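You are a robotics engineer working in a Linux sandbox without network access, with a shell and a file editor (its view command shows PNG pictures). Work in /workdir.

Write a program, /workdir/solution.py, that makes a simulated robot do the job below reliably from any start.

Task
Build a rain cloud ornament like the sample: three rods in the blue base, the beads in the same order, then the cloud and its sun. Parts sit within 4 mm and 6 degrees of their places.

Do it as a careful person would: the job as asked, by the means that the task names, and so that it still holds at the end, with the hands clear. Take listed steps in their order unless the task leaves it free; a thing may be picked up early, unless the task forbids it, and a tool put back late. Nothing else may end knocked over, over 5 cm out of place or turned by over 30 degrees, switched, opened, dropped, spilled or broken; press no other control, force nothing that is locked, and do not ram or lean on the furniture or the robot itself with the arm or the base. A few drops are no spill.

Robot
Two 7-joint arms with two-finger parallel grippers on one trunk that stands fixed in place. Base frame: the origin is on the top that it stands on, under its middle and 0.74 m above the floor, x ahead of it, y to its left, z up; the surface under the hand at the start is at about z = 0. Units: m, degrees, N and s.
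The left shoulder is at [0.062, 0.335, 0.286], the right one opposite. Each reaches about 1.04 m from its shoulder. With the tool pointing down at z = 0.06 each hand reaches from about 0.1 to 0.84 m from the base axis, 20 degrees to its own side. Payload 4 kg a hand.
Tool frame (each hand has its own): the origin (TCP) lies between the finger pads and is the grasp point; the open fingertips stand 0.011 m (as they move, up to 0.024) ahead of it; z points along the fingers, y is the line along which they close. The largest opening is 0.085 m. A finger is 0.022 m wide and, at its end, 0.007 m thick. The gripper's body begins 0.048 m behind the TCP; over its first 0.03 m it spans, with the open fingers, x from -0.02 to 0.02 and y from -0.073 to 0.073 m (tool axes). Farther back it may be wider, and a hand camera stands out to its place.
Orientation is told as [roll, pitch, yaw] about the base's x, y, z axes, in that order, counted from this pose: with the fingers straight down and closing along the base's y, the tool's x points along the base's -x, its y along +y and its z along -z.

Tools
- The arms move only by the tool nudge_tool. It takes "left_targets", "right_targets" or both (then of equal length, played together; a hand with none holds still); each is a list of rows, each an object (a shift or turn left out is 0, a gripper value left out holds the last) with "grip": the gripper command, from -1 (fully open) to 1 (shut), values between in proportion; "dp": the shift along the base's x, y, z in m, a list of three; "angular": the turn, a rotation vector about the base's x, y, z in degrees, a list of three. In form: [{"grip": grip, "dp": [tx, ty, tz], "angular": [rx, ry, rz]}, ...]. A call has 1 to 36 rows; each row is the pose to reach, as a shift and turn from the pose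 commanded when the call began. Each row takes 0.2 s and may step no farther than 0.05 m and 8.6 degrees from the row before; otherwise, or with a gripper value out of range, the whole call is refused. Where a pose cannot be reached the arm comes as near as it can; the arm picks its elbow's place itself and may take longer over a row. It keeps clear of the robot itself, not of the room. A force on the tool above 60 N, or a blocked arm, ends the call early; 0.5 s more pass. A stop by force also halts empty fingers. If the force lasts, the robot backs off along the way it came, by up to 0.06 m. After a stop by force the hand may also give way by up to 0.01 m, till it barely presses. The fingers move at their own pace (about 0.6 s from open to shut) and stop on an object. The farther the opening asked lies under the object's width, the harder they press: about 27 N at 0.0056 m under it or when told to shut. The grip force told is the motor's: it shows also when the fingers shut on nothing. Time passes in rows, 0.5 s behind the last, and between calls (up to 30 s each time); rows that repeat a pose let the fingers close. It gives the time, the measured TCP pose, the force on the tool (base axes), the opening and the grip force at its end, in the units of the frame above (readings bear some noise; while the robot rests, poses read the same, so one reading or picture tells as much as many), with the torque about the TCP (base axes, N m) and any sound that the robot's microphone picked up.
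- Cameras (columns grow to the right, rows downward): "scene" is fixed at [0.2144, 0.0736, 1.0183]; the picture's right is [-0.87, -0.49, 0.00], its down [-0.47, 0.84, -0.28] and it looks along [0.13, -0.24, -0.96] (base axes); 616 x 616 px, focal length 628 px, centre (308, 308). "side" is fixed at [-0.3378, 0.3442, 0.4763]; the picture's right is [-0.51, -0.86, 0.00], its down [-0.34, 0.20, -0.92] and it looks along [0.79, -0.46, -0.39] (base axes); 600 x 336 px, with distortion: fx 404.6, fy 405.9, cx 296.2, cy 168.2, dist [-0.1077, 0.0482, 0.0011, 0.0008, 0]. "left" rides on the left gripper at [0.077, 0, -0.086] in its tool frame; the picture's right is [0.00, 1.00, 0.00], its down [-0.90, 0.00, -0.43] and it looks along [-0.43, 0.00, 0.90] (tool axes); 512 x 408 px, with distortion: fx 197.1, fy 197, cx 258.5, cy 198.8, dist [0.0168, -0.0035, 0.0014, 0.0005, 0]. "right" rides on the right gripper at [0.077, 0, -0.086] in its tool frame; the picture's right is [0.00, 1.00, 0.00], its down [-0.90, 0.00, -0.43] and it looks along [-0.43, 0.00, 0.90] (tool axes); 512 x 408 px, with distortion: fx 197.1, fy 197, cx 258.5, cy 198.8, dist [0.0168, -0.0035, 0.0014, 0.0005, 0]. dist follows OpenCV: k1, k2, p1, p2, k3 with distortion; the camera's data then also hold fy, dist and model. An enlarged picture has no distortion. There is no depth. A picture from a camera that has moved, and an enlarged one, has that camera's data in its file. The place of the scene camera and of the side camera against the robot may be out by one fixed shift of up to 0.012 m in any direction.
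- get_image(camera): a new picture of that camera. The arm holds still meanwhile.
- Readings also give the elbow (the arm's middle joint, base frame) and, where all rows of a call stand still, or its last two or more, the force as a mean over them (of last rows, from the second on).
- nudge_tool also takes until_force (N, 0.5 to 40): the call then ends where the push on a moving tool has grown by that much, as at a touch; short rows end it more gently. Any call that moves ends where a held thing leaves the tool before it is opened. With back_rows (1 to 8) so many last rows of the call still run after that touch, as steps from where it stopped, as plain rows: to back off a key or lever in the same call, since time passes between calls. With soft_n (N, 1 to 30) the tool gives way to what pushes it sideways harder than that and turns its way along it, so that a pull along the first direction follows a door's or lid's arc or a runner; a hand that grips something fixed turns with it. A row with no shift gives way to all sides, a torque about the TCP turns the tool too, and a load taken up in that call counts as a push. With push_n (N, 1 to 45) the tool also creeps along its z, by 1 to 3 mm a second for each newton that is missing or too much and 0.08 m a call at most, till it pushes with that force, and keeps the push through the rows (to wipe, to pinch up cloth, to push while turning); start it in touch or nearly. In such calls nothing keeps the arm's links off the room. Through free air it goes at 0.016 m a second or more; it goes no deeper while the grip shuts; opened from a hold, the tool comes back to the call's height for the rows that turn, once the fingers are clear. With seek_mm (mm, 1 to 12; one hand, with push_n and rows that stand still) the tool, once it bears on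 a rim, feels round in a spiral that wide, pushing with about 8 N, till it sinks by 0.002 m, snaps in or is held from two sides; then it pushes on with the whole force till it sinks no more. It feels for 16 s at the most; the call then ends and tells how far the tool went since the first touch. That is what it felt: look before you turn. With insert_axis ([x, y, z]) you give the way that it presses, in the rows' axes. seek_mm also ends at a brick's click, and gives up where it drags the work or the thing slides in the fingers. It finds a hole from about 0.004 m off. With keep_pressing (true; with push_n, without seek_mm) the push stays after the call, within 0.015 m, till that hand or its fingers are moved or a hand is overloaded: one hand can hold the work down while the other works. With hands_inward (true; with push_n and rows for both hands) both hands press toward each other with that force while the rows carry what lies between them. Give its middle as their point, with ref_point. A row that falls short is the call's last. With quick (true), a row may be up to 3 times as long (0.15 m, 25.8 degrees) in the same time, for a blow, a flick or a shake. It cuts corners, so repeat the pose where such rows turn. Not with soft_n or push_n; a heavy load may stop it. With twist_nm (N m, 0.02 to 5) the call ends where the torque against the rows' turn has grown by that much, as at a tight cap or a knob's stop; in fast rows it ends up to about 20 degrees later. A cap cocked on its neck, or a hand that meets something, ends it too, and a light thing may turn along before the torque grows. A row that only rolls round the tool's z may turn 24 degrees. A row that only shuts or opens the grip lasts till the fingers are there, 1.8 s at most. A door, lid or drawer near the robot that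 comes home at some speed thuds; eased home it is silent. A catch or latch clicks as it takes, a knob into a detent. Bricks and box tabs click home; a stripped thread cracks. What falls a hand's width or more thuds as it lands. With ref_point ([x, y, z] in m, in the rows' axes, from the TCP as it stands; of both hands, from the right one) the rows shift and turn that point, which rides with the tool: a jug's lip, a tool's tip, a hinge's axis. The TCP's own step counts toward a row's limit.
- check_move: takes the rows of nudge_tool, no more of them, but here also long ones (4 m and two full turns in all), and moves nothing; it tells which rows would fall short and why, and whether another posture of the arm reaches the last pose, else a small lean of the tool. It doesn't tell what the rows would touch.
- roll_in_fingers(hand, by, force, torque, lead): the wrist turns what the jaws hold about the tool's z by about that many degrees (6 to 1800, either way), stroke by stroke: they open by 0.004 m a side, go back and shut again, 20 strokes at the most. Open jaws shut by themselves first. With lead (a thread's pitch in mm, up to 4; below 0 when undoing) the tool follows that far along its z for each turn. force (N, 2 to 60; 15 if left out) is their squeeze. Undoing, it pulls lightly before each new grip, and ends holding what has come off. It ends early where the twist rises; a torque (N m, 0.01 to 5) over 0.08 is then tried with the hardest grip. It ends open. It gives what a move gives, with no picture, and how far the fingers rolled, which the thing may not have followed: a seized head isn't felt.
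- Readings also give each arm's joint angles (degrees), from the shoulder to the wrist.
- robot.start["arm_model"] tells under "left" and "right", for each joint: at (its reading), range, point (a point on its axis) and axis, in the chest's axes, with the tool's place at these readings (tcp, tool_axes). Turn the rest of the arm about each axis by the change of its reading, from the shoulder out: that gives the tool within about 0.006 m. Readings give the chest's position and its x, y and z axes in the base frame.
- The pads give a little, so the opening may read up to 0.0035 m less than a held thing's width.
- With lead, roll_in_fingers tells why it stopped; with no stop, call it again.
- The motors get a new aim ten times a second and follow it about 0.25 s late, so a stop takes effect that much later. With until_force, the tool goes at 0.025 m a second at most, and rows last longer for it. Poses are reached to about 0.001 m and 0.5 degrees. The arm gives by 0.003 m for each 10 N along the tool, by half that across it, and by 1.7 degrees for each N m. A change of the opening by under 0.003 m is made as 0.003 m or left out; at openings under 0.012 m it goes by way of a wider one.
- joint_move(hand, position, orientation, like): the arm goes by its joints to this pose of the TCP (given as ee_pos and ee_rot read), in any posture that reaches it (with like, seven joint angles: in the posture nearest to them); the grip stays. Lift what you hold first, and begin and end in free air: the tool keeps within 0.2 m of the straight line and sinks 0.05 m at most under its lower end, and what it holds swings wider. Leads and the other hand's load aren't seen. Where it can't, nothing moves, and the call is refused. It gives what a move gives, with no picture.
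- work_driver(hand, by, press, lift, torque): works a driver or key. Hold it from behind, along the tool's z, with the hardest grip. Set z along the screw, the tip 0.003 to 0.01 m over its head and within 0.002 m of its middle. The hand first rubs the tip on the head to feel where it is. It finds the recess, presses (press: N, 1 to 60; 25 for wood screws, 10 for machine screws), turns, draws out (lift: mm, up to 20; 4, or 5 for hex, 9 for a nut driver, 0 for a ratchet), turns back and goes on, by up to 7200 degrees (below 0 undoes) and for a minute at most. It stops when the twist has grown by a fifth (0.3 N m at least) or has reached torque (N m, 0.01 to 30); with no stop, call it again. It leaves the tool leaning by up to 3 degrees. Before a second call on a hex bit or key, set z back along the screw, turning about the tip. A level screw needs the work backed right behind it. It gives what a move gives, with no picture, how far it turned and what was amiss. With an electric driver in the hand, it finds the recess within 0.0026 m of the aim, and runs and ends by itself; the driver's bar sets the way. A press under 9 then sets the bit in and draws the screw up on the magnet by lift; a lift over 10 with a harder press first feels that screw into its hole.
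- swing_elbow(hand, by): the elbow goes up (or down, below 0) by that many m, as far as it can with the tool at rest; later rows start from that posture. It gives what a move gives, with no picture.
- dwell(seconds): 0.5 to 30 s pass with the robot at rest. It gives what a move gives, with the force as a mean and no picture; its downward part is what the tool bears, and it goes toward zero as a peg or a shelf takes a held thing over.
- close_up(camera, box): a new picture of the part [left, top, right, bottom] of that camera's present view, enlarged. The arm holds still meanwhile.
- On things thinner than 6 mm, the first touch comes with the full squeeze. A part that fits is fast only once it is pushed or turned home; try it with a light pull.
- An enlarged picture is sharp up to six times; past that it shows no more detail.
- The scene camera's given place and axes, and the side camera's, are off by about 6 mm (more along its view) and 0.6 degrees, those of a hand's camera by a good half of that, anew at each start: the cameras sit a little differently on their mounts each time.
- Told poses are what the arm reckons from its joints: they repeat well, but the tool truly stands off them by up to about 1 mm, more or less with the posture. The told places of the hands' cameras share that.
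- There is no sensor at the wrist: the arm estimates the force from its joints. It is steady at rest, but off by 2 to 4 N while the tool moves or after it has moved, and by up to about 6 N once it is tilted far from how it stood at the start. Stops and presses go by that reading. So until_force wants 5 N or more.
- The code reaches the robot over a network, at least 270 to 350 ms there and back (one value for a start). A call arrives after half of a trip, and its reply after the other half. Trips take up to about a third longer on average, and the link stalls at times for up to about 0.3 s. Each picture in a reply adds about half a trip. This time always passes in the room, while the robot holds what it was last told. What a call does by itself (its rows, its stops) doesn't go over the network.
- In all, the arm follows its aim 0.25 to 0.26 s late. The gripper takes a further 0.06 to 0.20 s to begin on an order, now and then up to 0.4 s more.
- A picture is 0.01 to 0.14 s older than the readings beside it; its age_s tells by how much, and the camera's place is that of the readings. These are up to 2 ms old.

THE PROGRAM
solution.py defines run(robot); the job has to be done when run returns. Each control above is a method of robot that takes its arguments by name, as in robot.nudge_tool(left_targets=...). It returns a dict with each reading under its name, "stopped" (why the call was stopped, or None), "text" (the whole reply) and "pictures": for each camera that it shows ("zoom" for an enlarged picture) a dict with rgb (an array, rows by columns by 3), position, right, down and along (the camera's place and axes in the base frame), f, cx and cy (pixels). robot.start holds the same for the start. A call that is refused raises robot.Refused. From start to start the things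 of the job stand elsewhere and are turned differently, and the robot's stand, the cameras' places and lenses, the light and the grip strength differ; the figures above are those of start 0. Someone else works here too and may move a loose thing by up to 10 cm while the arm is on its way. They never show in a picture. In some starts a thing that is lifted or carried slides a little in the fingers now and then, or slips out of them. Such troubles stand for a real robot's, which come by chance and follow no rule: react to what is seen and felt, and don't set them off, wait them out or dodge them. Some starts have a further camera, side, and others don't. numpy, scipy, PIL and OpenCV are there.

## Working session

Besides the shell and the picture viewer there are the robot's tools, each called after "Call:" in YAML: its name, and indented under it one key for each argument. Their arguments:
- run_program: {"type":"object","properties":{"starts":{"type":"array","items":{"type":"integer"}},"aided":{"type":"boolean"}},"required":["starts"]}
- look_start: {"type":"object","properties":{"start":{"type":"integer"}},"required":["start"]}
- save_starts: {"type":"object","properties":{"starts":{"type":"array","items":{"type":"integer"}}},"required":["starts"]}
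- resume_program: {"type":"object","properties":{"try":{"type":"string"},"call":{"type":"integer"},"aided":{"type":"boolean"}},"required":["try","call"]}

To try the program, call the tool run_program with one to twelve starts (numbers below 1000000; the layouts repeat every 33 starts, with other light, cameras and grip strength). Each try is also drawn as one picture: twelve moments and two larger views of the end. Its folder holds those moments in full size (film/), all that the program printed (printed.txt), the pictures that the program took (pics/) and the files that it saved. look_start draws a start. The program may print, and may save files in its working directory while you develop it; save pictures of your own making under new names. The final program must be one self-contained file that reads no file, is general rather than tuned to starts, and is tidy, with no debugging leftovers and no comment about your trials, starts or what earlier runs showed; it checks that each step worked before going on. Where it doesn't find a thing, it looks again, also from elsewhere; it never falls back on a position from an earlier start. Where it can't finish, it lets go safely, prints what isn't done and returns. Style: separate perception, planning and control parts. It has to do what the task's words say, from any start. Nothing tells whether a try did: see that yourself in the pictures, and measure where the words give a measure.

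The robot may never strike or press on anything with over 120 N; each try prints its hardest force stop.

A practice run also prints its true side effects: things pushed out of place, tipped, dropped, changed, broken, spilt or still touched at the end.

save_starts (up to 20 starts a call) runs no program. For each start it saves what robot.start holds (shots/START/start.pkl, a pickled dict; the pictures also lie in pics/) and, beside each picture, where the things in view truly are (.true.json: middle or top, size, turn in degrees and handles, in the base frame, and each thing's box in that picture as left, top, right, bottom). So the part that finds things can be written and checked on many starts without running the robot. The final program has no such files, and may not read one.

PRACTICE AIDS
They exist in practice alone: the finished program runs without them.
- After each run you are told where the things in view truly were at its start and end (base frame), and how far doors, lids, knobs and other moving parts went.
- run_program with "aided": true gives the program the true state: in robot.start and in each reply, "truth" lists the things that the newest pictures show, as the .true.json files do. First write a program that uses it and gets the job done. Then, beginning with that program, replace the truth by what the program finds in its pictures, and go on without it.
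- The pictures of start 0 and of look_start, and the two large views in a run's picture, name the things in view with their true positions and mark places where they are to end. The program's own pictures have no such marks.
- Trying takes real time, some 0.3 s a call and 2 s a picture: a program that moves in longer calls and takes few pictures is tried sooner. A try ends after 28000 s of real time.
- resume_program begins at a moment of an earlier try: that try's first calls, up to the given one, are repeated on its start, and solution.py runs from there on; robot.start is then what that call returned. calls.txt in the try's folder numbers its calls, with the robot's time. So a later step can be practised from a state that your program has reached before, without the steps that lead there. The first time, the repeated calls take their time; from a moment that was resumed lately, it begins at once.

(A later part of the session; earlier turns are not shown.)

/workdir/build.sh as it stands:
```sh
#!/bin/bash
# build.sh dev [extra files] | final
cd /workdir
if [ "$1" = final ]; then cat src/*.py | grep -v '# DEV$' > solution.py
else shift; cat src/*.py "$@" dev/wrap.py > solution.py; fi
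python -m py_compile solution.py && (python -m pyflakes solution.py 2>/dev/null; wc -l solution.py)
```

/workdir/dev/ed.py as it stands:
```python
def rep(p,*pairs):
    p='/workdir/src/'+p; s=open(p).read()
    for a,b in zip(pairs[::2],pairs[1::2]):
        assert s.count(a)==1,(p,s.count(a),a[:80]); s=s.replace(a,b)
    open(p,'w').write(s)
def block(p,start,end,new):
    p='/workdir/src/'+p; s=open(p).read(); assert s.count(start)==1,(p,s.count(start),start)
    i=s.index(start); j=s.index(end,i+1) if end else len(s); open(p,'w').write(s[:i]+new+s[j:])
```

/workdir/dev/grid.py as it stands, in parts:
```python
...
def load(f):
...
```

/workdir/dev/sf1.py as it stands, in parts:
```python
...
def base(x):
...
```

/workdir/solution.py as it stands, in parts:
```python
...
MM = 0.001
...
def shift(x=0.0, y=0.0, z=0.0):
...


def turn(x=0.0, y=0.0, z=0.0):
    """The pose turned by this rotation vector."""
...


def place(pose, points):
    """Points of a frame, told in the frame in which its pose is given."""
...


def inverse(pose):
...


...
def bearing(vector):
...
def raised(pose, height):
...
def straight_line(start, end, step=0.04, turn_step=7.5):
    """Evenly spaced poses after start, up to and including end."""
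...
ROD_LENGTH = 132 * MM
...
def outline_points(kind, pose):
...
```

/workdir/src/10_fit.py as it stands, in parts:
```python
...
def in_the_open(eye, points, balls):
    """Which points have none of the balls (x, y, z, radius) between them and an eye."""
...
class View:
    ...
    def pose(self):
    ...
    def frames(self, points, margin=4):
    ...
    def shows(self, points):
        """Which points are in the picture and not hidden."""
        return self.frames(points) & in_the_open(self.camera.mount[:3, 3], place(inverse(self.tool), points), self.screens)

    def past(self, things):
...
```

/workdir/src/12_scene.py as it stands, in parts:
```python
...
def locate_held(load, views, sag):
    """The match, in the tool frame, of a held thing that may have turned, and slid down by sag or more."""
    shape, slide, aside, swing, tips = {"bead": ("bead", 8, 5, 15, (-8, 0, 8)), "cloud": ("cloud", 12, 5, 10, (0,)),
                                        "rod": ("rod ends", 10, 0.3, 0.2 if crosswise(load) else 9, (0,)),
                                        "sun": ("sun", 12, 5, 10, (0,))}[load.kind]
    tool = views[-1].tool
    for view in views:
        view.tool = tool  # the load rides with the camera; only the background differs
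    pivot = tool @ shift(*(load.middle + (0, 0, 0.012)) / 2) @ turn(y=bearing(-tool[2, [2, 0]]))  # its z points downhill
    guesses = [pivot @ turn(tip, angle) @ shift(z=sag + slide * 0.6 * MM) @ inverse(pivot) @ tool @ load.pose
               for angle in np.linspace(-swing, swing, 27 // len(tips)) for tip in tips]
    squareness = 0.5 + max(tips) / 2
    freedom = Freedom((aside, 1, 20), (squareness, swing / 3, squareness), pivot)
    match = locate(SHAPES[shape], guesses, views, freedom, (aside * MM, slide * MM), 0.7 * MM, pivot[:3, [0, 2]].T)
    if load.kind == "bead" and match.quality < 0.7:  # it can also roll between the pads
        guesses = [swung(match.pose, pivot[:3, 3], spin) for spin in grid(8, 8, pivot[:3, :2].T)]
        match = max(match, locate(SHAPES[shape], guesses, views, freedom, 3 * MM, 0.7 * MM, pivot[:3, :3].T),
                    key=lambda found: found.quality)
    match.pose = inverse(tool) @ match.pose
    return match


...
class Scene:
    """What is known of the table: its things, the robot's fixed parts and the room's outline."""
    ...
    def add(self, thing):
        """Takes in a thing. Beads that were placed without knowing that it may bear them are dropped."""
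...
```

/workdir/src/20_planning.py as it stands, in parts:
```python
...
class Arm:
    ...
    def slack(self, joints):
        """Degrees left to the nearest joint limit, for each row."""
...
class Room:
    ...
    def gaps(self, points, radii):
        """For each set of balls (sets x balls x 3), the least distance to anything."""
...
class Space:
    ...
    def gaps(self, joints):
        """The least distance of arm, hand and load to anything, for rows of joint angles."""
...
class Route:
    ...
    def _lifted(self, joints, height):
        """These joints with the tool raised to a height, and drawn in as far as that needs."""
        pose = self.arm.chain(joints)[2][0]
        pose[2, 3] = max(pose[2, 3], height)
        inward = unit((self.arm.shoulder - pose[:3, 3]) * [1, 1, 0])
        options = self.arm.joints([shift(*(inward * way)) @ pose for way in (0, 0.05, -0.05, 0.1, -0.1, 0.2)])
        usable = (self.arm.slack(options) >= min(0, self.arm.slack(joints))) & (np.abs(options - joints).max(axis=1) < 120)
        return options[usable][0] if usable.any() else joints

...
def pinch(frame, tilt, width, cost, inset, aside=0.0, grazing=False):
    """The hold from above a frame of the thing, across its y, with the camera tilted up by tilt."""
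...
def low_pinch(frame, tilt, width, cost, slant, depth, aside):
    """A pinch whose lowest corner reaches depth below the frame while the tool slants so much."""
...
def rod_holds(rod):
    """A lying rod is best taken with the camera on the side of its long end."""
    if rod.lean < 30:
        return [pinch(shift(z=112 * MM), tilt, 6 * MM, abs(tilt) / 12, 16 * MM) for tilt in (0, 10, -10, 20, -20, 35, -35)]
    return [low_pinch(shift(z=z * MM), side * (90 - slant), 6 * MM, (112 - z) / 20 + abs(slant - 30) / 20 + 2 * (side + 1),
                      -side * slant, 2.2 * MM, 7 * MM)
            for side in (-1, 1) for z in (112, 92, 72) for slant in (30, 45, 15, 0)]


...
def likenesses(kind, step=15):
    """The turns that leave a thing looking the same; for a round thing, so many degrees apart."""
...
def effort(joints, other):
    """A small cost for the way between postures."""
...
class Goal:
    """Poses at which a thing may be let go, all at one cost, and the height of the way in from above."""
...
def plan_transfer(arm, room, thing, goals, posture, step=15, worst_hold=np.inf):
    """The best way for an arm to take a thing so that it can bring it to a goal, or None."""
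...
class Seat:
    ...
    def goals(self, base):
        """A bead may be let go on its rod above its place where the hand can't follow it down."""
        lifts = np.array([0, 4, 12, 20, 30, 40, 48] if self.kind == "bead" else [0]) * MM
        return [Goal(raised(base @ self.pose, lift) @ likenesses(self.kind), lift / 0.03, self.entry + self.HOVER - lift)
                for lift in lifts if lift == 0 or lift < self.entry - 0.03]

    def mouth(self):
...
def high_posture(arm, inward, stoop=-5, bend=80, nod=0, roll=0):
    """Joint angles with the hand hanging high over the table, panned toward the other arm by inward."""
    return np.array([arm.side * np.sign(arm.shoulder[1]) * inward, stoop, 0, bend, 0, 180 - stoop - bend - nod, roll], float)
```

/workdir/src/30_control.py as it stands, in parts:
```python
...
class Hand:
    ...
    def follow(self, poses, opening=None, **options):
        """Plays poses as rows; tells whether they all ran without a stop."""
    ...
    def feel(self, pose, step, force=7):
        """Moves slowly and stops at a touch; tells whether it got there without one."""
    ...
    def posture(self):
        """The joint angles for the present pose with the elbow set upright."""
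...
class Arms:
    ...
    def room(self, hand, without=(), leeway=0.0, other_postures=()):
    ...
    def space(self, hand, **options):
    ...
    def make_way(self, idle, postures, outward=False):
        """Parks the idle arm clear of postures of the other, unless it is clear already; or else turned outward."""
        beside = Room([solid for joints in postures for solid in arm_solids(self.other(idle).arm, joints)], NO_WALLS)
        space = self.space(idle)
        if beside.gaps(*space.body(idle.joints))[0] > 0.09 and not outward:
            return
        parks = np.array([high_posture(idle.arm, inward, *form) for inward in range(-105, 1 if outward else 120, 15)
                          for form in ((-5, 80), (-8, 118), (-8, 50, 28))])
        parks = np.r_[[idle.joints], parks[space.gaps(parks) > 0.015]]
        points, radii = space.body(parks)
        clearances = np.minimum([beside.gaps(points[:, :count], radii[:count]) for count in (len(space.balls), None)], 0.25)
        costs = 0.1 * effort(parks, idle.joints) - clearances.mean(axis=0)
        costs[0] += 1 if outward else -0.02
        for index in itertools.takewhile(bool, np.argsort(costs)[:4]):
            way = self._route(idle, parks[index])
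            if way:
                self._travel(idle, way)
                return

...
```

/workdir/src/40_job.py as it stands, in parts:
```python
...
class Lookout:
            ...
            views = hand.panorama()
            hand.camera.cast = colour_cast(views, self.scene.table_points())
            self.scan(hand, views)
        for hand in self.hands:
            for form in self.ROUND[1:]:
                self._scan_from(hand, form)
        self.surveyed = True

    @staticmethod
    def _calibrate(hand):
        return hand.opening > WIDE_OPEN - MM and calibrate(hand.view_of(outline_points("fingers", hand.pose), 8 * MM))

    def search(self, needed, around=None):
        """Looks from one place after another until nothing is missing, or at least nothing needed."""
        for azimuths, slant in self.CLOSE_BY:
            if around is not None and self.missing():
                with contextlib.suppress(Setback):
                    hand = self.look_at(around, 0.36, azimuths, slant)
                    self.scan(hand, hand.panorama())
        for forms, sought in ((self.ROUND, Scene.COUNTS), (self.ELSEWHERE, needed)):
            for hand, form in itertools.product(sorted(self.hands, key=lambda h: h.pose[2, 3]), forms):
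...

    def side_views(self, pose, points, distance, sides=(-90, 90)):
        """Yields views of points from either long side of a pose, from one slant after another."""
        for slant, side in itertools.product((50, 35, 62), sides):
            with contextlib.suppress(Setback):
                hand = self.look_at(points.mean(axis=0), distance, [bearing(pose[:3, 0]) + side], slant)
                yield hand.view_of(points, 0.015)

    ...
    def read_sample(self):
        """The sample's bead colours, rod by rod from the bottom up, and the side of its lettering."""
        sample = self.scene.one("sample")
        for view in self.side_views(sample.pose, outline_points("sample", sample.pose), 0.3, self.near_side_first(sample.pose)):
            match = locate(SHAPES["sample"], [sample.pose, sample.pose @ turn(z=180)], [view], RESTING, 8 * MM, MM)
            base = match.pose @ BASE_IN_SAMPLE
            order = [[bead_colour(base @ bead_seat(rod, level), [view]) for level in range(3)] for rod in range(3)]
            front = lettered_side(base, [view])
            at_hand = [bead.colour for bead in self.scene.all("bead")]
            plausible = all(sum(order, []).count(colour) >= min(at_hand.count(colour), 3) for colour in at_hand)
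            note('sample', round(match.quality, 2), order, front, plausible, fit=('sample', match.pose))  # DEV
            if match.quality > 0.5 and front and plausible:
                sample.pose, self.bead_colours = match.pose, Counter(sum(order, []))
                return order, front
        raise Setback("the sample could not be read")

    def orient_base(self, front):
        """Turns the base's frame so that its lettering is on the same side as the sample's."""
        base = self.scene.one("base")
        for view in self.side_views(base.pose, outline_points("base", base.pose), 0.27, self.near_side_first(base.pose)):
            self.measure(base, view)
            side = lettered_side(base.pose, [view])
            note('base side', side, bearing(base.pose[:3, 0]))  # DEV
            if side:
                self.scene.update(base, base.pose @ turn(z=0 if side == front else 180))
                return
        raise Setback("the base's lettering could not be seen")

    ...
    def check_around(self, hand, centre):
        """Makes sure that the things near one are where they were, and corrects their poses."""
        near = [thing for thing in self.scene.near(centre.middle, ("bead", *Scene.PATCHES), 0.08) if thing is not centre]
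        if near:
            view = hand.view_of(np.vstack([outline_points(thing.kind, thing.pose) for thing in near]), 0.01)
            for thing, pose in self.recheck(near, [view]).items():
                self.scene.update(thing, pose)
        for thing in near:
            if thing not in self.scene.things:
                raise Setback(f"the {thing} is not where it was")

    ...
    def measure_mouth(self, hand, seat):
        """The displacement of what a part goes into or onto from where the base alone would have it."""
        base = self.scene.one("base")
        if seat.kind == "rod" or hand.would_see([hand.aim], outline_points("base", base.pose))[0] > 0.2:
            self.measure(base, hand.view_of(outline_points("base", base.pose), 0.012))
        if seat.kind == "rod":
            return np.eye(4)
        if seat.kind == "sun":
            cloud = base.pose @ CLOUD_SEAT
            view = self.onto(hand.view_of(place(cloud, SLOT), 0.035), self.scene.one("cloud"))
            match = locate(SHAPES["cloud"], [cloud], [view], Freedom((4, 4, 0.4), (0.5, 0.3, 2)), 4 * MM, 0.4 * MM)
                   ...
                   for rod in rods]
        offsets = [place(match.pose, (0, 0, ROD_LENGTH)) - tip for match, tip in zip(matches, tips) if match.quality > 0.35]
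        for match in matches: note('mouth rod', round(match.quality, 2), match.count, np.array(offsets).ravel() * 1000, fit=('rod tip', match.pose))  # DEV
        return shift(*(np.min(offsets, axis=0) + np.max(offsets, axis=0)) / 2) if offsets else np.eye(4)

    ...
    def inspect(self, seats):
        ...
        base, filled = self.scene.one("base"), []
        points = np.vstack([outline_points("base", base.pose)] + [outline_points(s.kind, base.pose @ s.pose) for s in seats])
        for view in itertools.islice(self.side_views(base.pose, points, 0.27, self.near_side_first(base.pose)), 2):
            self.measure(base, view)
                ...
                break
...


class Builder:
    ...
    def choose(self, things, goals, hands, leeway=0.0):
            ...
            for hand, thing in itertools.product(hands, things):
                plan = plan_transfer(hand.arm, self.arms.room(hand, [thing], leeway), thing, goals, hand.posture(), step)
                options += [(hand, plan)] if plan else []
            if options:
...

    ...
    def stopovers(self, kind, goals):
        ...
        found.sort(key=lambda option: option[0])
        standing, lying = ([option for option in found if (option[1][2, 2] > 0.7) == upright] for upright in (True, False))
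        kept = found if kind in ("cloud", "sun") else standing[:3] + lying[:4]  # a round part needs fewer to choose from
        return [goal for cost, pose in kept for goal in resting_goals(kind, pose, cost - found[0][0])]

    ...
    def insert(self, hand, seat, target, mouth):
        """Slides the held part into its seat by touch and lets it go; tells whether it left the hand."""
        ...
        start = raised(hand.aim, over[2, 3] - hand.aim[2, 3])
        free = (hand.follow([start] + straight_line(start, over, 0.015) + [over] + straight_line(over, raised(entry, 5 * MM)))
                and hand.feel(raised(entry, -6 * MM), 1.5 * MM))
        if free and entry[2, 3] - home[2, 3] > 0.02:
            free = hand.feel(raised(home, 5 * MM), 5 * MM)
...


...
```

```bash
cd /workdir && python - <<'E'
import sys; sys.path.insert(0,'dev')
from ed import *
rep('10_fit.py','''        return self.frames(points) & in_the_open(self.camera.mount[:3, 3], place(inverse(self.tool), points), self.screens)
''','''        eye = self.camera.mount[:3, 3]
        return self.frames(points) & in_the_open(eye, place(inverse(self.tool), points), self.screens)
''')
rep('12_scene.py','''    pivot = tool @ shift(*(load.middle + (0, 0, 0.012)) / 2) @ turn(y=bearing(-tool[2, [2, 0]]))  # its z points downhill
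''','''    downhill = turn(y=bearing(-tool[2, [2, 0]]))
    pivot = tool @ shift(*(load.middle + (0, 0, 0.012)) / 2) @ downhill
''')
rep('20_planning.py','''        usable = (self.arm.slack(options) >= min(0, self.arm.slack(joints))) & (np.abs(options - joints).max(axis=1) < 120)
''','''        usable = self.arm.slack(options) >= min(0, self.arm.slack(joints))
        usable &= np.abs(options - joints).max(axis=1) < 120
''','''        return [pinch(shift(z=112 * MM), tilt, 6 * MM, abs(tilt) / 12, 16 * MM) for tilt in (0, 10, -10, 20, -20, 35, -35)]
    return [low_pinch(shift(z=z * MM), side * (90 - slant), 6 * MM, (112 - z) / 20 + abs(slant - 30) / 20 + 2 * (side + 1),
                      -side * slant, 2.2 * MM, 7 * MM)
''','''        return [pinch(shift(z=112 * MM), tilt, 6 * MM, abs(tilt) / 12, 16 * MM)
                for tilt in (0, 10, -10, 20, -20, 35, -35)]
    return [low_pinch(shift(z=z * MM), side * (90 - slant), 6 * MM,
                      (112 - z) / 20 + abs(slant - 30) / 20 + 2 * (side + 1), -side * slant, 2.2 * MM, 7 * MM)
''','''        return [Goal(raised(base @ self.pose, lift) @ likenesses(self.kind), lift / 0.03, self.entry + self.HOVER - lift)
                for lift in lifts if lift == 0 or lift < self.entry - 0.03]
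''','''        poses = base @ self.pose @ likenesses(self.kind)
        return [Goal(raised(poses, lift), lift / 0.03, self.entry + self.HOVER - lift)
                for lift in lifts if lift == 0 or lift < self.entry - 0.03]
''','''    return np.array([arm.side * np.sign(arm.shoulder[1]) * inward, stoop, 0, bend, 0, 180 - stoop - bend - nod, roll], float)
''','''    pan = arm.side * np.sign(arm.shoulder[1]) * inward
    return np.array([pan, stoop, 0, bend, 0, 180 - stoop - bend - nod, roll], float)
''')
rep('30_control.py','''        clearances = np.minimum([beside.gaps(points[:, :count], radii[:count]) for count in (len(space.balls), None)], 0.25)
        costs = 0.1 * effort(parks, idle.joints) - clearances.mean(axis=0)
''','''        clearances = [beside.gaps(points[:, :count], radii[:count]) for count in (len(space.balls), None)]
        costs = 0.1 * effort(parks, idle.joints) - np.minimum(clearances, 0.25).mean(axis=0)
''')
rep('40_job.py','''    def side_views(self, pose, points, distance, sides=(-90, 90)):
        """Yields views of points from either long side of a pose, from one slant after another."""
''','''    def side_views(self, pose, points, distance):
        """Yields views of points from the near and the far long side of a pose, from one slant after another."""
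        sides = (-90, 90) if pose[:3, 1] @ pose[:3, 3] > 0 else (90, -90)
''','''    @staticmethod
    def near_side_first(pose):
        return (-90, 90) if pose[:3, 1] @ pose[:3, 3] > 0 else (90, -90)

''','',', 0.3, self.near_side_first(sample.pose)):',', 0.3):','''outline_points("base", base.pose), 0.27, self.near_side_first(base.pose)):''','''outline_points("base", base.pose), 0.27):''',
'''points, 0.27, self.near_side_first(base.pose)), 2):''','''points, 0.27), 2):''',
'''        near = [thing for thing in self.scene.near(centre.middle, ("bead", *Scene.PATCHES), 0.08) if thing is not centre]
''','''        near = self.scene.near(centre.middle, ("bead", *Scene.PATCHES), 0.08)
        near = [thing for thing in near if thing is not centre]
''','''        offsets = [place(match.pose, (0, 0, ROD_LENGTH)) - tip for match, tip in zip(matches, tips) if match.quality > 0.35]
''','''        offsets = [place(match.pose, (0, 0, ROD_LENGTH)) - tip
                   for match, tip in zip(matches, tips) if match.quality > 0.35]
''','''        points = np.vstack([outline_points("base", base.pose)] + [outline_points(s.kind, base.pose @ s.pose) for s in seats])
''','''        points = np.vstack([outline_points(seat.kind, base.pose @ seat.pose) for seat in seats]
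                           + [outline_points("base", base.pose)])
''','''                plan = plan_transfer(hand.arm, self.arms.room(hand, [thing], leeway), thing, goals, hand.posture(), step)
''','''                room = self.arms.room(hand, [thing], leeway)
                plan = plan_transfer(hand.arm, room, thing, goals, hand.posture(), step)
''','''        standing, lying = ([option for option in found if (option[1][2, 2] > 0.7) == upright] for upright in (True, False))
        kept = found if kind in ("cloud", "sun") else standing[:3] + lying[:4]  # a round part needs fewer to choose from
''','''        standing = [(cost, pose) for cost, pose in found if pose[2, 2] > 0.7]
        lying = [(cost, pose) for cost, pose in found if pose[2, 2] <= 0.7]
        kept = found if kind in ("cloud", "sun") else standing[:3] + lying[:4]  # a few do for a round part
''','''        free = (hand.follow([start] + straight_line(start, over, 0.015) + [over] + straight_line(over, raised(entry, 5 * MM)))
                and hand.feel(raised(entry, -6 * MM), 1.5 * MM))
''','''        approach = [start, *straight_line(start, over, 0.015), over, *straight_line(over, raised(entry, 5 * MM))]
        free = hand.follow(approach) and hand.feel(raised(entry, -6 * MM), 1.5 * MM)
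''')
import re,glob
fs=sorted(glob.glob('src/*.py'))
for k,f in enumerate(fs):
    s=open(f).read().strip('\n')+'\n'
    open(f,'w').write(('\n\n' if k else '')+s)
E
./build.sh final; awk 'length>120 {print FNR": "$0}' solution.py; python - <<'E'
import re,ast
s=open('/workdir/solution.py').read()
print(len(re.findall(r'\n{4,}',s)))
t=ast.parse(s)
names=set()
for n in ast.walk(t):
    if isinstance(n,(ast.FunctionDef,ast.ClassDef)): names.add(n.name)
    if isinstance(n,ast.Name) and isinstance(n.ctx,ast.Store): names.add(n.id)
    if isinstance(n,ast.Attribute) and isinstance(n.ctx,ast.Store): names.add(n.attr)
    if isinstance(n,ast.arg): names.add(n.arg)
print([n for n in names if len(re.findall(r'\b'+n+r'\b',s))<2])
for f in ast.walk(t):
    if isinstance(f,ast.FunctionDef):
        loads={n.id for n in ast.walk(f) if isinstance(n,ast.Name) and isinstance(n.ctx,ast.Load)}
        st={n.id for n in ast.walk(f) if isinstance(n,ast.Name) and isinstance(n.ctx,ast.Store)}|{a.arg for a in f.args.args}
        if st-loads-{'_','self'}: print(f.name,st-loads)
E
```

```text
2176 solution.py
0
['__add__', 'run']
```

```bash
cd /workdir && ./build.sh dev && cat dev/rep.py dev/sb.py
```

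```text
2228 solution.py
import sys,glob,re,os,pickle,numpy as np
sys.path.insert(0,'/workdir/dev')
from data import KN
for d in sorted(sum((glob.glob(f'/workdir/runs/{a}*') for a in sys.argv[1:]),[]),key=lambda d:(d.split('_start')[0],int(d.split('start')[-1]))):
    L=open(d+'/notes.txt').read().splitlines(); print('==',os.path.basename(d),L[-1].split(']')[0][1:],open(d+'/printed.txt').read().strip()[-200:])
    last=None; n=0
    for l in L:
        m=re.search(r'held .*?\[(.*?)\] \[(.*?)\]',l); odd=False
        if m:
            a,b=(np.array(x.split(),float) for x in m.groups()); odd=np.abs(a).max()>3 or np.abs(b[:2]).max()>4
        m=re.search(r'(measure|held|seated\?|mouth) [a-z ]+ ([\d.]+) ',l)
        if m and float(m.group(2))<(0.4 if 'held rod' in l else 0.5): odd=True
        m=re.search(r'insert .* short (\S+)',l)
        if m and abs(float(m.group(1)))>2.2: odd=True
        if odd or re.search('SETBACK|REFUSED|NO WAY|Error',l) or ('stopped' in l and 'as was asked' not in l):
            t=l.split('] ',1)[-1]
            if t!=last and n<int(os.environ.get('N',14)): print('  ',re.sub(r' t=\d+ cpu=\d+','',l)[:135]); n+=1
            last=t
import sys,glob,re,os,collections
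for d in sorted(sum((glob.glob(f'/workdir/runs/{a}*') for a in sys.argv[1:]),[])):
    L=open(d+'/notes.txt').read().splitlines(); D=collections.defaultdict(list)
    for l in L:
        m=re.match(r'\[(\d+) .*?\] (SETBACK|REFUSED|NO WAY|stopped)(.*)',l)
        if m and 'as was asked' not in l:
            t=re.sub(r'(teal|blue|white|the) ','',m.group(3)).strip()[:48] if m.group(2) in('SETBACK',) else m.group(2)+(' '+l.split('): ')[-1][:22] if m.group(2)=='stopped' else '')
            D[t].append(m.group(1))
    print('==',os.path.basename(d),L[-1].split(']')[0][1:],open(d+'/printed.txt').read().strip()[-60:])
    for t,v in D.items(): print('   ',t,*v)
```

Call:
run_program:
  starts: [100,101,102,103,104,105,106,107,108,109,110]

```text
start 100: the program ran to its end; ended at 679 s after 393 calls; force stops 0; side effects: none; picture: runs/023_start100/film.png
truly, at the start (base frame, m): ornament base middle [0.391, -0.145, 0.015], turned -36.0 degrees; raindrop bead middle [0.245, -0.187, 0.014], turned 167.0 degrees; raindrop bead middle [0.353, -0.025, 0.014], turned 105.0 degrees; raindrop bead middle [0.27, -0.057, 0.014], turned -169.0 degrees; raindrop bead middle [0.184, 0.048, 0.026], turned -94.0 degrees; raindrop bead middle [0.431, -0.07, 0.014], turned 165.0 degrees; raindrop bead middle [0.332, 0.018, 0.014], turned 140.0 degrees; raindrop bead middle [0.18, 0.195, 0.01], turned -145.0 degrees; raindrop bead middle [0.303, -0.24, 0.014], turned -60.0 degrees; raindrop bead middle [0.067, 0.07, 0.014], turned 48.0 degrees; brass rod middle [0.527, -0.28, 0.076], turned -68.0 degrees; brass rod middle [0.544, -0.322, 0.076], turned -68.0 degrees; brass rod middle [0.561, -0.364, 0.076], turned -68.0 degrees; plywood cloud middle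 [0.616, -0.201, 0.029], turned -79.0 degrees; plywood sun middle [0.527, -0.399, 0.039], turned -68.0 degrees; rod holder middle [0.502, -0.35, 0.02], turned -68.0 degrees
truly, at the end (base frame, m): ornament base middle [0.391, -0.145, 0.015], turned -36.0 degrees; raindrop bead middle [0.357, -0.121, 0.044], turned -172.0 degrees; raindrop bead middle [0.357, -0.121, 0.071], turned 84.0 degrees; raindrop bead middle [0.425, -0.17, 0.071], turned 160.0 degrees; raindrop bead middle [0.391, -0.145, 0.044], turned -110.0 degrees; raindrop bead middle [0.391, -0.145, 0.071], turned 168.0 degrees; raindrop bead middle [0.391, -0.145, 0.098], turned 77.0 degrees; raindrop bead middle [0.426, -0.17, 0.044], turned -123.0 degrees; raindrop bead middle [0.358, -0.121, 0.098], turned -31.0 degrees; raindrop bead middle [0.426, -0.17, 0.098], turned -32.0 degrees; brass rod middle [0.391, -0.145, 0.072], turned -21.0 degrees; brass rod middle [0.357, -0.121, 0.072], turned -35.0 degrees; brass rod middle [0.425, -0.17, 0.072], turned -50.0 degrees; plywood cloud middle [0.392, -0.145, 0.151], turned -35.0 degrees; plywood sun middle [0.426, -0.169, 0.172], turned -36.0 degrees; rod holder middle [0.501, -0.35, 0.02], turned -68.0 degrees
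The ornament is built.

start 101: the program ran to its end; ended at 710 s after 404 calls; force stops 0; side effects: none; picture: runs/023_start101/film.png
truly, at the start (base frame, m): ornament base middle [0.232, -0.126, 0.015], turned 131.0 degrees; raindrop bead middle [0.418, 0.103, 0.014], turned 164.0 degrees; raindrop bead middle [0.302, -0.009, 0.014], turned -105.0 degrees; raindrop bead middle [0.12, 0.188, 0.01], turned 159.0 degrees; raindrop bead middle [0.428, 0.039, 0.014], turned -101.0 degrees; raindrop bead middle [0.354, -0.082, 0.014], turned 106.0 degrees; raindrop bead middle [0.417, -0.14, 0.014], turned 40.0 degrees; raindrop bead middle [0.422, -0.055, 0.014], turned -52.0 degrees; raindrop bead middle [0.425, 0.173, 0.014], turned -84.0 degrees; raindrop bead middle [0.335, 0.251, 0.014], turned -76.0 degrees; brass rod middle [0.255, -0.28, 0.076], turned -98.0 degrees; brass rod middle [0.249, -0.325, 0.076], turned -98.0 degrees; brass rod middle [0.243, -0.37, 0.076], turned -98.0 degrees; plywood cloud middle [0.375, -0.273, 0.029], turned 61.0 degrees; plywood sun middle [0.196, -0.383, 0.039], turned -98.0 degrees; sample ornament middle [0.578, -0.121, 0.121], turned -72.0 degrees
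truly, at the end (base frame, m): ornament base middle [0.232, -0.126, 0.015], turned 131.0 degrees; raindrop bead middle [0.259, -0.158, 0.044], turned 139.0 degrees; raindrop bead middle [0.204, -0.095, 0.044], turned -109.0 degrees; raindrop bead middle [0.205, -0.095, 0.071], turned 29.0 degrees; raindrop bead middle [0.232, -0.127, 0.044], turned -97.0 degrees; raindrop bead middle [0.232, -0.127, 0.071], turned 83.0 degrees; raindrop bead middle [0.232, -0.127, 0.098], turned 40.0 degrees; raindrop bead middle [0.259, -0.158, 0.071], turned -39.0 degrees; raindrop bead middle [0.259, -0.159, 0.098], turned -130.0 degrees; raindrop bead middle [0.204, -0.095, 0.098], turned -119.0 degrees; brass rod middle [0.232, -0.127, 0.072], turned -93.0 degrees; brass rod middle [0.259, -0.158, 0.072], turned -93.0 degrees; brass rod middle [0.204, -0.095, 0.072], turned -92.0 degrees; plywood cloud middle [0.231, -0.127, 0.151], turned 131.0 degrees; plywood sun middle [0.204, -0.096, 0.172], turned -50.0 degrees; bead board middle [0.165, 0.096, 0.01], turned -72.0 degrees
The ornament is built.

start 102: the program ran to its end; ended at 684 s after 383 calls; force stops 0; side effects: none; picture: runs/023_start102/film.png
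truly, at the start (base frame, m): ornament base middle [0.191, 0.15, 0.015], turned 3.0 degrees; raindrop bead middle [0.391, 0.209, 0.014], turned -73.0 degrees; raindrop bead middle [0.274, 0.332, 0.026], turned 165.0 degrees; raindrop bead middle [0.421, 0.298, 0.014], turned -14.0 degrees; raindrop bead middle [0.4, 0.438, 0.014], turned 160.0 degrees; raindrop bead middle [0.294, 0.476, 0.014], turned -79.0 degrees; raindrop bead middle [0.339, 0.46, 0.014], turned 18.0 degrees; raindrop bead middle [0.176, 0.412, 0.014], turned -41.0 degrees; raindrop bead middle [0.413, 0.166, 0.014], turned -88.0 degrees; raindrop bead middle [0.222, 0.475, 0.014], turned -59.0 degrees; brass rod middle [0.219, -0.008, 0.076], turned -61.0 degrees; brass rod middle [0.241, -0.047, 0.076], turned -61.0 degrees; brass rod middle [0.263, -0.087, 0.076], turned -61.0 degrees; plywood cloud middle [0.447, -0.152, 0.029], turned 89.0 degrees; plywood sun middle [0.233, -0.126, 0.039], turned -61.0 degrees; rod holder middle [0.202, -0.08, 0.02], turned -61.0 degrees
truly, at the end (base frame, m): ornament base middle [0.191, 0.15, 0.015], turned 3.0 degrees; raindrop bead middle [0.191, 0.15, 0.071], turned -73.0 degrees; raindrop bead middle [0.191, 0.151, 0.098], turned -154.0 degrees; raindrop bead middle [0.191, 0.15, 0.044], turned -40.0 degrees; raindrop bead middle [0.233, 0.153, 0.071], turned -121.0 degrees; raindrop bead middle [0.233, 0.153, 0.098], turned -3.0 degrees; raindrop bead middle [0.233, 0.153, 0.044], turned 85.0 degrees; raindrop bead middle [0.148, 0.148, 0.071], turned 30.0 degrees; raindrop bead middle [0.149, 0.148, 0.098], turned -92.0 degrees; raindrop bead middle [0.149, 0.148, 0.044], turned -123.0 degrees; brass rod middle [0.191, 0.15, 0.072], turned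 -56.0 degrees; brass rod middle [0.149, 0.148, 0.072], turned -56.0 degrees; brass rod middle [0.233, 0.153, 0.072], turned -57.0 degrees; plywood cloud middle [0.191, 0.151, 0.151], turned 3.0 degrees; plywood sun middle [0.233, 0.153, 0.172], turned 3.0 degrees; bead board middle [0.292, 0.325, 0.01], turned -89.0 degrees
The ornament is built.

start 103: the program ran to its end; ended at 605 s after 370 calls; force stops 0; side effects: none; picture: runs/023_start103/film.png
truly, at the start (base frame, m): ornament base middle [0.469, -0.174, 0.015], turned -174.0 degrees; raindrop bead middle [0.169, 0.178, 0.01], turned 104.0 degrees; raindrop bead middle [0.335, -0.031, 0.014], turned -72.0 degrees; raindrop bead middle [0.237, 0.216, 0.014], turned 24.0 degrees; raindrop bead middle [0.47, -0.095, 0.014], turned 136.0 degrees; raindrop bead middle [0.346, 0.221, 0.014], turned 97.0 degrees; raindrop bead middle [0.323, -0.181, 0.014], turned 156.0 degrees; raindrop bead middle [0.295, -0.251, 0.014], turned 67.0 degrees; raindrop bead middle [0.447, 0.017, 0.014], turned 46.0 degrees; raindrop bead middle [0.438, 0.077, 0.014], turned 127.0 degrees; brass rod middle [0.451, -0.279, 0.076], turned -89.0 degrees; brass rod middle [0.452, -0.324, 0.076], turned -89.0 degrees; brass rod middle [0.453, -0.369, 0.076], turned -89.0 degrees; plywood cloud middle [0.154, -0.197, 0.029], turned -100.0 degrees; plywood sun middle [0.409, -0.39, 0.039], turned -89.0 degrees; rod holder middle [0.403, -0.335, 0.02], turned -89.0 degrees
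truly, at the end (base frame, m): ornament base middle [0.469, -0.174, 0.015], turned -174.0 degrees; raindrop bead middle [0.427, -0.178, 0.098], turned -102.0 degrees; raindrop bead middle [0.47, -0.173, 0.098], turned -92.0 degrees; raindrop bead middle [0.427, -0.178, 0.071], turned -47.0 degrees; raindrop bead middle [0.512, -0.169, 0.098], turned 90.0 degrees; raindrop bead middle [0.511, -0.169, 0.044], turned 36.0 degrees; raindrop bead middle [0.511, -0.169, 0.071], turned 134.0 degrees; raindrop bead middle [0.427, -0.179, 0.044], turned 92.0 degrees; raindrop bead middle [0.469, -0.174, 0.044], turned 24.0 degrees; raindrop bead middle [0.469, -0.174, 0.071], turned 90.0 degrees; brass rod middle [0.469, -0.174, 0.072], turned -85.0 degrees; brass rod middle [0.511, -0.169, 0.072], turned -98.0 degrees; brass rod middle [0.427, -0.179, 0.072], turned -52.0 degrees; plywood cloud middle [0.468, -0.174, 0.151], turned -173.0 degrees; plywood sun middle [0.428, -0.179, 0.172], turned 7.0 degrees; rod holder middle [0.402, -0.335, 0.02], turned -89.0 degrees
The ornament is built.

start 104: the program ran to its end; ended at 626 s after 395 calls; force stops 0; side effects: none; picture: runs/023_start104/film.png
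truly, at the start (base frame, m): ornament base middle [0.439, -0.171, 0.015], turned -161.0 degrees; raindrop bead middle [0.388, -0.035, 0.014], turned -86.0 degrees; raindrop bead middle [0.467, 0.079, 0.014], turned 158.0 degrees; raindrop bead middle [0.313, 0.222, 0.014], turned -112.0 degrees; raindrop bead middle [0.271, -0.171, 0.014], turned 0.0 degrees; raindrop bead middle [0.2, -0.223, 0.014], turned -71.0 degrees; raindrop bead middle [0.23, 0.147, 0.014], turned 24.0 degrees; raindrop bead middle [0.442, 0.157, 0.014], turned 105.0 degrees; raindrop bead middle [0.285, -0.227, 0.014], turned 2.0 degrees; raindrop bead middle [0.405, 0.206, 0.014], turned 54.0 degrees; brass rod middle [0.374, -0.362, 0.076], turned -101.0 degrees; brass rod middle [0.365, -0.406, 0.076], turned -101.0 degrees; brass rod middle [0.357, -0.45, 0.076], turned -101.0 degrees; plywood cloud middle [0.244, -0.28, 0.029], turned -174.0 degrees; plywood sun middle [0.309, -0.461, 0.039], turned -101.0 degrees; bead board middle [0.335, 0.09, 0.01], turned -90.0 degrees
truly, at the end (base frame, m): ornament base middle [0.439, -0.171, 0.015], turned -161.0 degrees; raindrop bead middle [0.439, -0.171, 0.071], turned -108.0 degrees; raindrop bead middle [0.439, -0.17, 0.098], turned 131.0 degrees; raindrop bead middle [0.439, -0.171, 0.044], turned -135.0 degrees; raindrop bead middle [0.4, -0.184, 0.071], turned 42.0 degrees; raindrop bead middle [0.399, -0.184, 0.098], turned -3.0 degrees; raindrop bead middle [0.399, -0.184, 0.044], turned 48.0 degrees; raindrop bead middle [0.479, -0.157, 0.071], turned 84.0 degrees; raindrop bead middle [0.478, -0.157, 0.098], turned -18.0 degrees; raindrop bead middle [0.479, -0.157, 0.044], turned 10.0 degrees; brass rod middle [0.439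, -0.171, 0.072], turned -101.0 degrees; brass rod middle [0.479, -0.157, 0.072], turned -102.0 degrees; brass rod middle [0.399, -0.184, 0.072], turned -56.0 degrees; plywood cloud middle [0.439, -0.171, 0.151], turned -161.0 degrees; plywood sun middle [0.4, -0.184, 0.172], turned 19.0 degrees; sample ornament middle [0.605, -0.353, 0.121], turned -85.0 degrees
The ornament is built.

start 105: the program ran to its end; ended at 837 s after 475 calls; force stops 0; side effects: none; picture: runs/023_start105/film.png
truly, at the start (base frame, m): ornament base middle [0.364, 0.104, 0.015], turned 164.0 degrees; raindrop bead middle [-0.051, 0.066, 0.014], turned 40.0 degrees; raindrop bead middle [0.192, 0.145, 0.014], turned -178.0 degrees; raindrop bead middle [0.064, 0.185, 0.014], turned -168.0 degrees; raindrop bead middle [0.319, -0.06, 0.014], turned -44.0 degrees; raindrop bead middle [-0.028, 0.109, 0.014], turned -21.0 degrees; raindrop bead middle [0.164, -0.018, 0.014], turned 118.0 degrees; raindrop bead middle [0.425, -0.077, 0.014], turned -115.0 degrees; raindrop bead middle [0.177, 0.069, 0.026], turned 61.0 degrees; raindrop bead middle [0.218, -0.157, 0.014], turned 129.0 degrees; brass rod middle [0.411, -0.174, 0.076], turned -34.0 degrees; brass rod middle [0.448, -0.2, 0.076], turned -34.0 degrees; brass rod middle [0.485, -0.225, 0.076], turned -34.0 degrees; plywood cloud middle [0.294, -0.379, 0.029], turned -47.0 degrees; plywood sun middle [0.476, -0.273, 0.039], turned -34.0 degrees; rod holder middle [0.428, -0.247, 0.02], turned -34.0 degrees
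truly, at the end (base frame, m): ornament base middle [0.364, 0.104, 0.015], turned 164.0 degrees; raindrop bead middle [0.323, 0.117, 0.098], turned 115.0 degrees; raindrop bead middle [0.404, 0.093, 0.071], turned 139.0 degrees; raindrop bead middle [0.324, 0.116, 0.071], turned -123.0 degrees; raindrop bead middle [0.365, 0.104, 0.044], turned 5.0 degrees; raindrop bead middle [0.405, 0.093, 0.044], turned -39.0 degrees; raindrop bead middle [0.324, 0.116, 0.044], turned 79.0 degrees; raindrop bead middle [0.365, 0.104, 0.098], turned -97.0 degrees; raindrop bead middle [0.405, 0.094, 0.098], turned 43.0 degrees; raindrop bead middle [0.364, 0.104, 0.071], turned 168.0 degrees; brass rod middle [0.364, 0.104, 0.072], turned -15.0 degrees; brass rod middle [0.405, 0.093, 0.072], turned -16.0 degrees; brass rod middle [0.324, 0.116, 0.072], turned -91.0 degrees; plywood cloud middle [0.364, 0.105, 0.151], turned 164.0 degrees; plywood sun middle [0.324, 0.117, 0.172], turned -15.0 degrees; bead board middle [0.103, 0.088, 0.01], turned -45.0 degrees
The ornament is built.

start 106: the program ran to its end; ended at 597 s after 364 calls; force stops 0; side effects: none; picture: runs/023_start106/film.png
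truly, at the start (base frame, m): ornament base middle [0.276, -0.212, 0.015], turned 155.0 degrees; raindrop bead middle [0.201, 0.182, 0.014], turned 98.0 degrees; raindrop bead middle [0.417, -0.011, 0.014], turned 52.0 degrees; raindrop bead middle [0.278, 0.226, 0.014], turned -39.0 degrees; raindrop bead middle [0.445, 0.178, 0.014], turned -79.0 degrees; raindrop bead middle [0.346, 0.204, 0.014], turned 164.0 degrees; raindrop bead middle [0.366, -0.072, 0.014], turned 120.0 degrees; raindrop bead middle [0.456, -0.176, 0.014], turned -135.0 degrees; raindrop bead middle [0.133, 0.0, 0.026], turned 147.0 degrees; raindrop bead middle [0.447, 0.11, 0.014], turned -154.0 degrees; brass rod middle [0.338, -0.355, 0.076], turned -98.0 degrees; brass rod middle [0.332, -0.4, 0.076], turned -98.0 degrees; brass rod middle [0.326, -0.445, 0.076], turned -98.0 degrees; plywood cloud middle [0.432, -0.283, 0.029], turned 62.0 degrees; plywood sun middle [0.279, -0.458, 0.039], turned -98.0 degrees; sample ornament middle [0.579, -0.336, 0.121], turned -92.0 degrees
truly, at the end (base frame, m): ornament base middle [0.276, -0.212, 0.015], turned 155.0 degrees; raindrop bead middle [0.238, -0.196, 0.098], turned -45.0 degrees; raindrop bead middle [0.239, -0.195, 0.044], turned 14.0 degrees; raindrop bead middle [0.238, -0.196, 0.071], turned -55.0 degrees; raindrop bead middle [0.277, -0.213, 0.044], turned -116.0 degrees; raindrop bead middle [0.315, -0.23, 0.044], turned -146.0 degrees; raindrop bead middle [0.315, -0.23, 0.071], turned 97.0 degrees; raindrop bead middle [0.277, -0.213, 0.098], turned -135.0 degrees; raindrop bead middle [0.315, -0.23, 0.098], turned 160.0 degrees; raindrop bead middle [0.277, -0.213, 0.071], turned -175.0 degrees; brass rod middle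 [0.277, -0.213, 0.072], turned -99.0 degrees; brass rod middle [0.315, -0.23, 0.072], turned -70.0 degrees; brass rod middle [0.238, -0.195, 0.072], turned -55.0 degrees; plywood cloud middle [0.276, -0.213, 0.151], turned 155.0 degrees; plywood sun middle [0.239, -0.196, 0.172], turned -25.0 degrees; bead board middle [0.214, -0.014, 0.01], turned -64.0 degrees
The ornament is built.

start 107: the program ran to its end; ended at 617 s after 377 calls; force stops 0; side effects: none; picture: runs/023_start107/film.png
truly, at the start (base frame, m): ornament base middle [0.312, -0.082, 0.015], turned -93.0 degrees; raindrop bead middle [0.219, -0.058, 0.014], turned 58.0 degrees; raindrop bead middle [0.415, -0.011, 0.014], turned 84.0 degrees; raindrop bead middle [0.42, 0.102, 0.014], turned -4.0 degrees; raindrop bead middle [0.346, 0.142, 0.014], turned -103.0 degrees; raindrop bead middle [0.227, -0.172, 0.014], turned -42.0 degrees; raindrop bead middle [0.402, 0.177, 0.014], turned 164.0 degrees; raindrop bead middle [0.307, 0.277, 0.014], turned -99.0 degrees; raindrop bead middle [0.254, 0.163, 0.026], turned 76.0 degrees; raindrop bead middle [0.199, -0.111, 0.014], turned -39.0 degrees; brass rod middle [0.345, -0.288, 0.076], turned -86.0 degrees; brass rod middle [0.348, -0.333, 0.076], turned -86.0 degrees; brass rod middle [0.352, -0.378, 0.076], turned -86.0 degrees; plywood cloud middle [0.465, -0.122, 0.029], turned 34.0 degrees; plywood sun middle [0.308, -0.401, 0.039], turned -86.0 degrees; sample ornament middle [0.551, -0.355, 0.121], turned -70.0 degrees
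truly, at the end (base frame, m): ornament base middle [0.312, -0.083, 0.015], turned -93.0 degrees; raindrop bead middle [0.309, -0.125, 0.098], turned 96.0 degrees; raindrop bead middle [0.312, -0.083, 0.098], turned 64.0 degrees; raindrop bead middle [0.312, -0.083, 0.044], turned 2.0 degrees; raindrop bead middle [0.309, -0.125, 0.071], turned 126.0 degrees; raindrop bead middle [0.314, -0.041, 0.044], turned -10.0 degrees; raindrop bead middle [0.315, -0.04, 0.071], turned 118.0 degrees; raindrop bead middle [0.309, -0.125, 0.044], turned -152.0 degrees; raindrop bead middle [0.314, -0.041, 0.098], turned 38.0 degrees; raindrop bead middle [0.312, -0.083, 0.071], turned -41.0 degrees; brass rod middle [0.312, -0.083, 0.072], turned -78.0 degrees; brass rod middle [0.314, -0.041, 0.072], turned -79.0 degrees; brass rod middle [0.31, -0.125, 0.072], turned -32.0 degrees; plywood cloud middle [0.312, -0.085, 0.151], turned -93.0 degrees; plywood sun middle [0.311, -0.125, 0.172], turned -93.0 degrees; bead board middle [0.254, 0.14, 0.01], turned -77.0 degrees
The ornament is built.

start 108: the program ran to its end; ended at 639 s after 384 calls; force stops 0; side effects: none; picture: runs/023_start108/film.png
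truly, at the start (base frame, m): ornament base middle [0.385, -0.062, 0.015], turned -176.0 degrees; raindrop bead middle [0.43, 0.136, 0.014], turned 75.0 degrees; raindrop bead middle [0.291, 0.138, 0.026], turned -71.0 degrees; raindrop bead middle [0.245, 0.194, 0.014], turned -174.0 degrees; raindrop bead middle [0.434, 0.084, 0.01], turned -80.0 degrees; raindrop bead middle [0.257, -0.109, 0.014], turned 89.0 degrees; raindrop bead middle [0.38, 0.208, 0.014], turned -164.0 degrees; raindrop bead middle [0.465, -0.185, 0.014], turned 78.0 degrees; raindrop bead middle [0.299, -0.205, 0.014], turned -46.0 degrees; raindrop bead middle [0.403, -0.159, 0.014], turned -19.0 degrees; brass rod middle [0.4, -0.315, 0.076], turned -89.0 degrees; brass rod middle [0.401, -0.36, 0.076], turned -89.0 degrees; brass rod middle [0.402, -0.405, 0.076], turned -89.0 degrees; plywood cloud middle [0.234, -0.229, 0.029], turned 105.0 degrees; plywood sun middle [0.358, -0.426, 0.039], turned -89.0 degrees; bead board middle [0.324, 0.082, 0.01], turned -89.0 degrees
truly, at the end (base frame, m): ornament base middle [0.385, -0.062, 0.015], turned -176.0 degrees; raindrop bead middle [0.385, -0.062, 0.071], turned 90.0 degrees; raindrop bead middle [0.386, -0.061, 0.098], turned -75.0 degrees; raindrop bead middle [0.385, -0.062, 0.044], turned 140.0 degrees; raindrop bead middle [0.344, -0.065, 0.071], turned -1.0 degrees; raindrop bead middle [0.344, -0.064, 0.098], turned 23.0 degrees; raindrop bead middle [0.427, -0.059, 0.071], turned 173.0 degrees; raindrop bead middle [0.343, -0.065, 0.044], turned 104.0 degrees; raindrop bead middle [0.428, -0.059, 0.098], turned -47.0 degrees; raindrop bead middle [0.427, -0.058, 0.044], turned -44.0 degrees; brass rod middle [0.385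, -0.062, 0.072], turned -10.0 degrees; brass rod middle [0.427, -0.059, 0.072], turned -9.0 degrees; brass rod middle [0.344, -0.065, 0.072], turned 19.0 degrees; plywood cloud middle [0.385, -0.062, 0.151], turned -176.0 degrees; plywood sun middle [0.345, -0.064, 0.172], turned 5.0 degrees; bead board middle [0.324, 0.082, 0.01], turned -89.0 degrees
The ornament is built.

start 109: the program ran to its end; ended at 644 s after 389 calls; force stops 0; side effects: none; picture: runs/023_start109/film.png
truly, at the start (base frame, m): ornament base middle [0.375, -0.362, 0.015], turned -115.0 degrees; raindrop bead middle [0.2, -0.138, 0.014], turned 95.0 degrees; raindrop bead middle [0.377, -0.006, 0.014], turned -80.0 degrees; raindrop bead middle [0.172, 0.057, 0.026], turned 163.0 degrees; raindrop bead middle [0.325, -0.086, 0.014], turned -28.0 degrees; raindrop bead middle [0.136, -0.16, 0.014], turned 2.0 degrees; raindrop bead middle [0.338, -0.176, 0.014], turned 136.0 degrees; raindrop bead middle [0.26, 0.159, 0.014], turned 90.0 degrees; raindrop bead middle [0.378, -0.097, 0.014], turned 74.0 degrees; raindrop bead middle [0.201, 0.137, 0.026], turned -24.0 degrees; brass rod middle [0.254, -0.398, 0.076], turned -91.0 degrees; brass rod middle [0.254, -0.443, 0.076], turned -91.0 degrees; brass rod middle [0.253, -0.488, 0.076], turned -91.0 degrees; plywood cloud middle [0.156, -0.271, 0.029], turned -108.0 degrees; plywood sun middle [0.208, -0.507, 0.039], turned -91.0 degrees; sample ornament middle [0.523, -0.384, 0.121], turned -84.0 degrees
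truly, at the end (base frame, m): ornament base middle [0.375, -0.362, 0.015], turned -115.0 degrees; raindrop bead middle [0.393, -0.324, 0.044], turned 71.0 degrees; raindrop bead middle [0.375, -0.362, 0.098], turned -97.0 degrees; raindrop bead middle [0.358, -0.4, 0.071], turned 65.0 degrees; raindrop bead middle [0.394, -0.323, 0.098], turned -28.0 degrees; raindrop bead middle [0.359, -0.401, 0.098], turned -154.0 degrees; raindrop bead middle [0.358, -0.4, 0.044], turned 133.0 degrees; raindrop bead middle [0.393, -0.324, 0.071], turned 76.0 degrees; raindrop bead middle [0.376, -0.362, 0.044], turned 31.0 degrees; raindrop bead middle [0.376, -0.361, 0.071], turned -89.0 degrees; brass rod middle [0.376, -0.362, 0.072], turned -94.0 degrees; brass rod middle [0.393, -0.324, 0.072], turned -85.0 degrees; brass rod middle [0.358, -0.4, 0.072], turned -42.0 degrees; plywood cloud middle [0.376, -0.362, 0.151], turned -114.0 degrees; plywood sun middle [0.36, -0.4, 0.172], turned -114.0 degrees; sample ornament middle [0.523, -0.384, 0.121], turned -84.0 degrees
The ornament is built.

start 110: the program ran to its end; ended at 626 s after 379 calls; force stops 0; side effects: none; picture: runs/023_start110/film.png
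truly, at the start (base frame, m): ornament base middle [0.328, -0.14, 0.015], turned 111.0 degrees; raindrop bead middle [0.224, -0.037, 0.014], turned 163.0 degrees; raindrop bead middle [0.197, 0.209, 0.014], turned 148.0 degrees; raindrop bead middle [0.15, 0.133, 0.026], turned -127.0 degrees; raindrop bead middle [0.115, -0.213, 0.014], turned 15.0 degrees; raindrop bead middle [0.282, 0.147, 0.026], turned 50.0 degrees; raindrop bead middle [0.054, 0.176, 0.014], turned 104.0 degrees; raindrop bead middle [0.251, -0.255, 0.014], turned 165.0 degrees; raindrop bead middle [0.147, -0.162, 0.014], turned -128.0 degrees; raindrop bead middle [0.046, -0.221, 0.014], turned 16.0 degrees; brass rod middle [0.339, -0.38, 0.076], turned -109.0 degrees; brass rod middle [0.324, -0.422, 0.076], turned -109.0 degrees; brass rod middle [0.31, -0.465, 0.076], turned -109.0 degrees; plywood cloud middle [0.145, -0.455, 0.029], turned 81.0 degrees; plywood sun middle [0.261, -0.469, 0.039], turned -109.0 degrees; rod holder middle [0.274, -0.416, 0.02], turned -109.0 degrees
truly, at the end (base frame, m): ornament base middle [0.328, -0.14, 0.015], turned 111.0 degrees; raindrop bead middle [0.343, -0.179, 0.044], turned 48.0 degrees; raindrop bead middle [0.329, -0.14, 0.098], turned 152.0 degrees; raindrop bead middle [0.329, -0.14, 0.044], turned 164.0 degrees; raindrop bead middle [0.314, -0.1, 0.071], turned -81.0 degrees; raindrop bead middle [0.329, -0.14, 0.071], turned 7.0 degrees; raindrop bead middle [0.313, -0.101, 0.044], turned 49.0 degrees; raindrop bead middle [0.344, -0.179, 0.071], turned -151.0 degrees; raindrop bead middle [0.344, -0.18, 0.098], turned -120.0 degrees; raindrop bead middle [0.314, -0.1, 0.098], turned 31.0 degrees; brass rod middle [0.329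, -0.14, 0.072], turned -100.0 degrees; brass rod middle [0.343, -0.179, 0.072], turned -84.0 degrees; brass rod middle [0.314, -0.1, 0.072], turned -10.0 degrees; plywood cloud middle [0.329, -0.139, 0.151], turned 110.0 degrees; plywood sun middle [0.315, -0.101, 0.172], turned -69.0 degrees; sample ornament middle [0.492, -0.306, 0.121], turned -87.0 degrees
The ornament is built.
```

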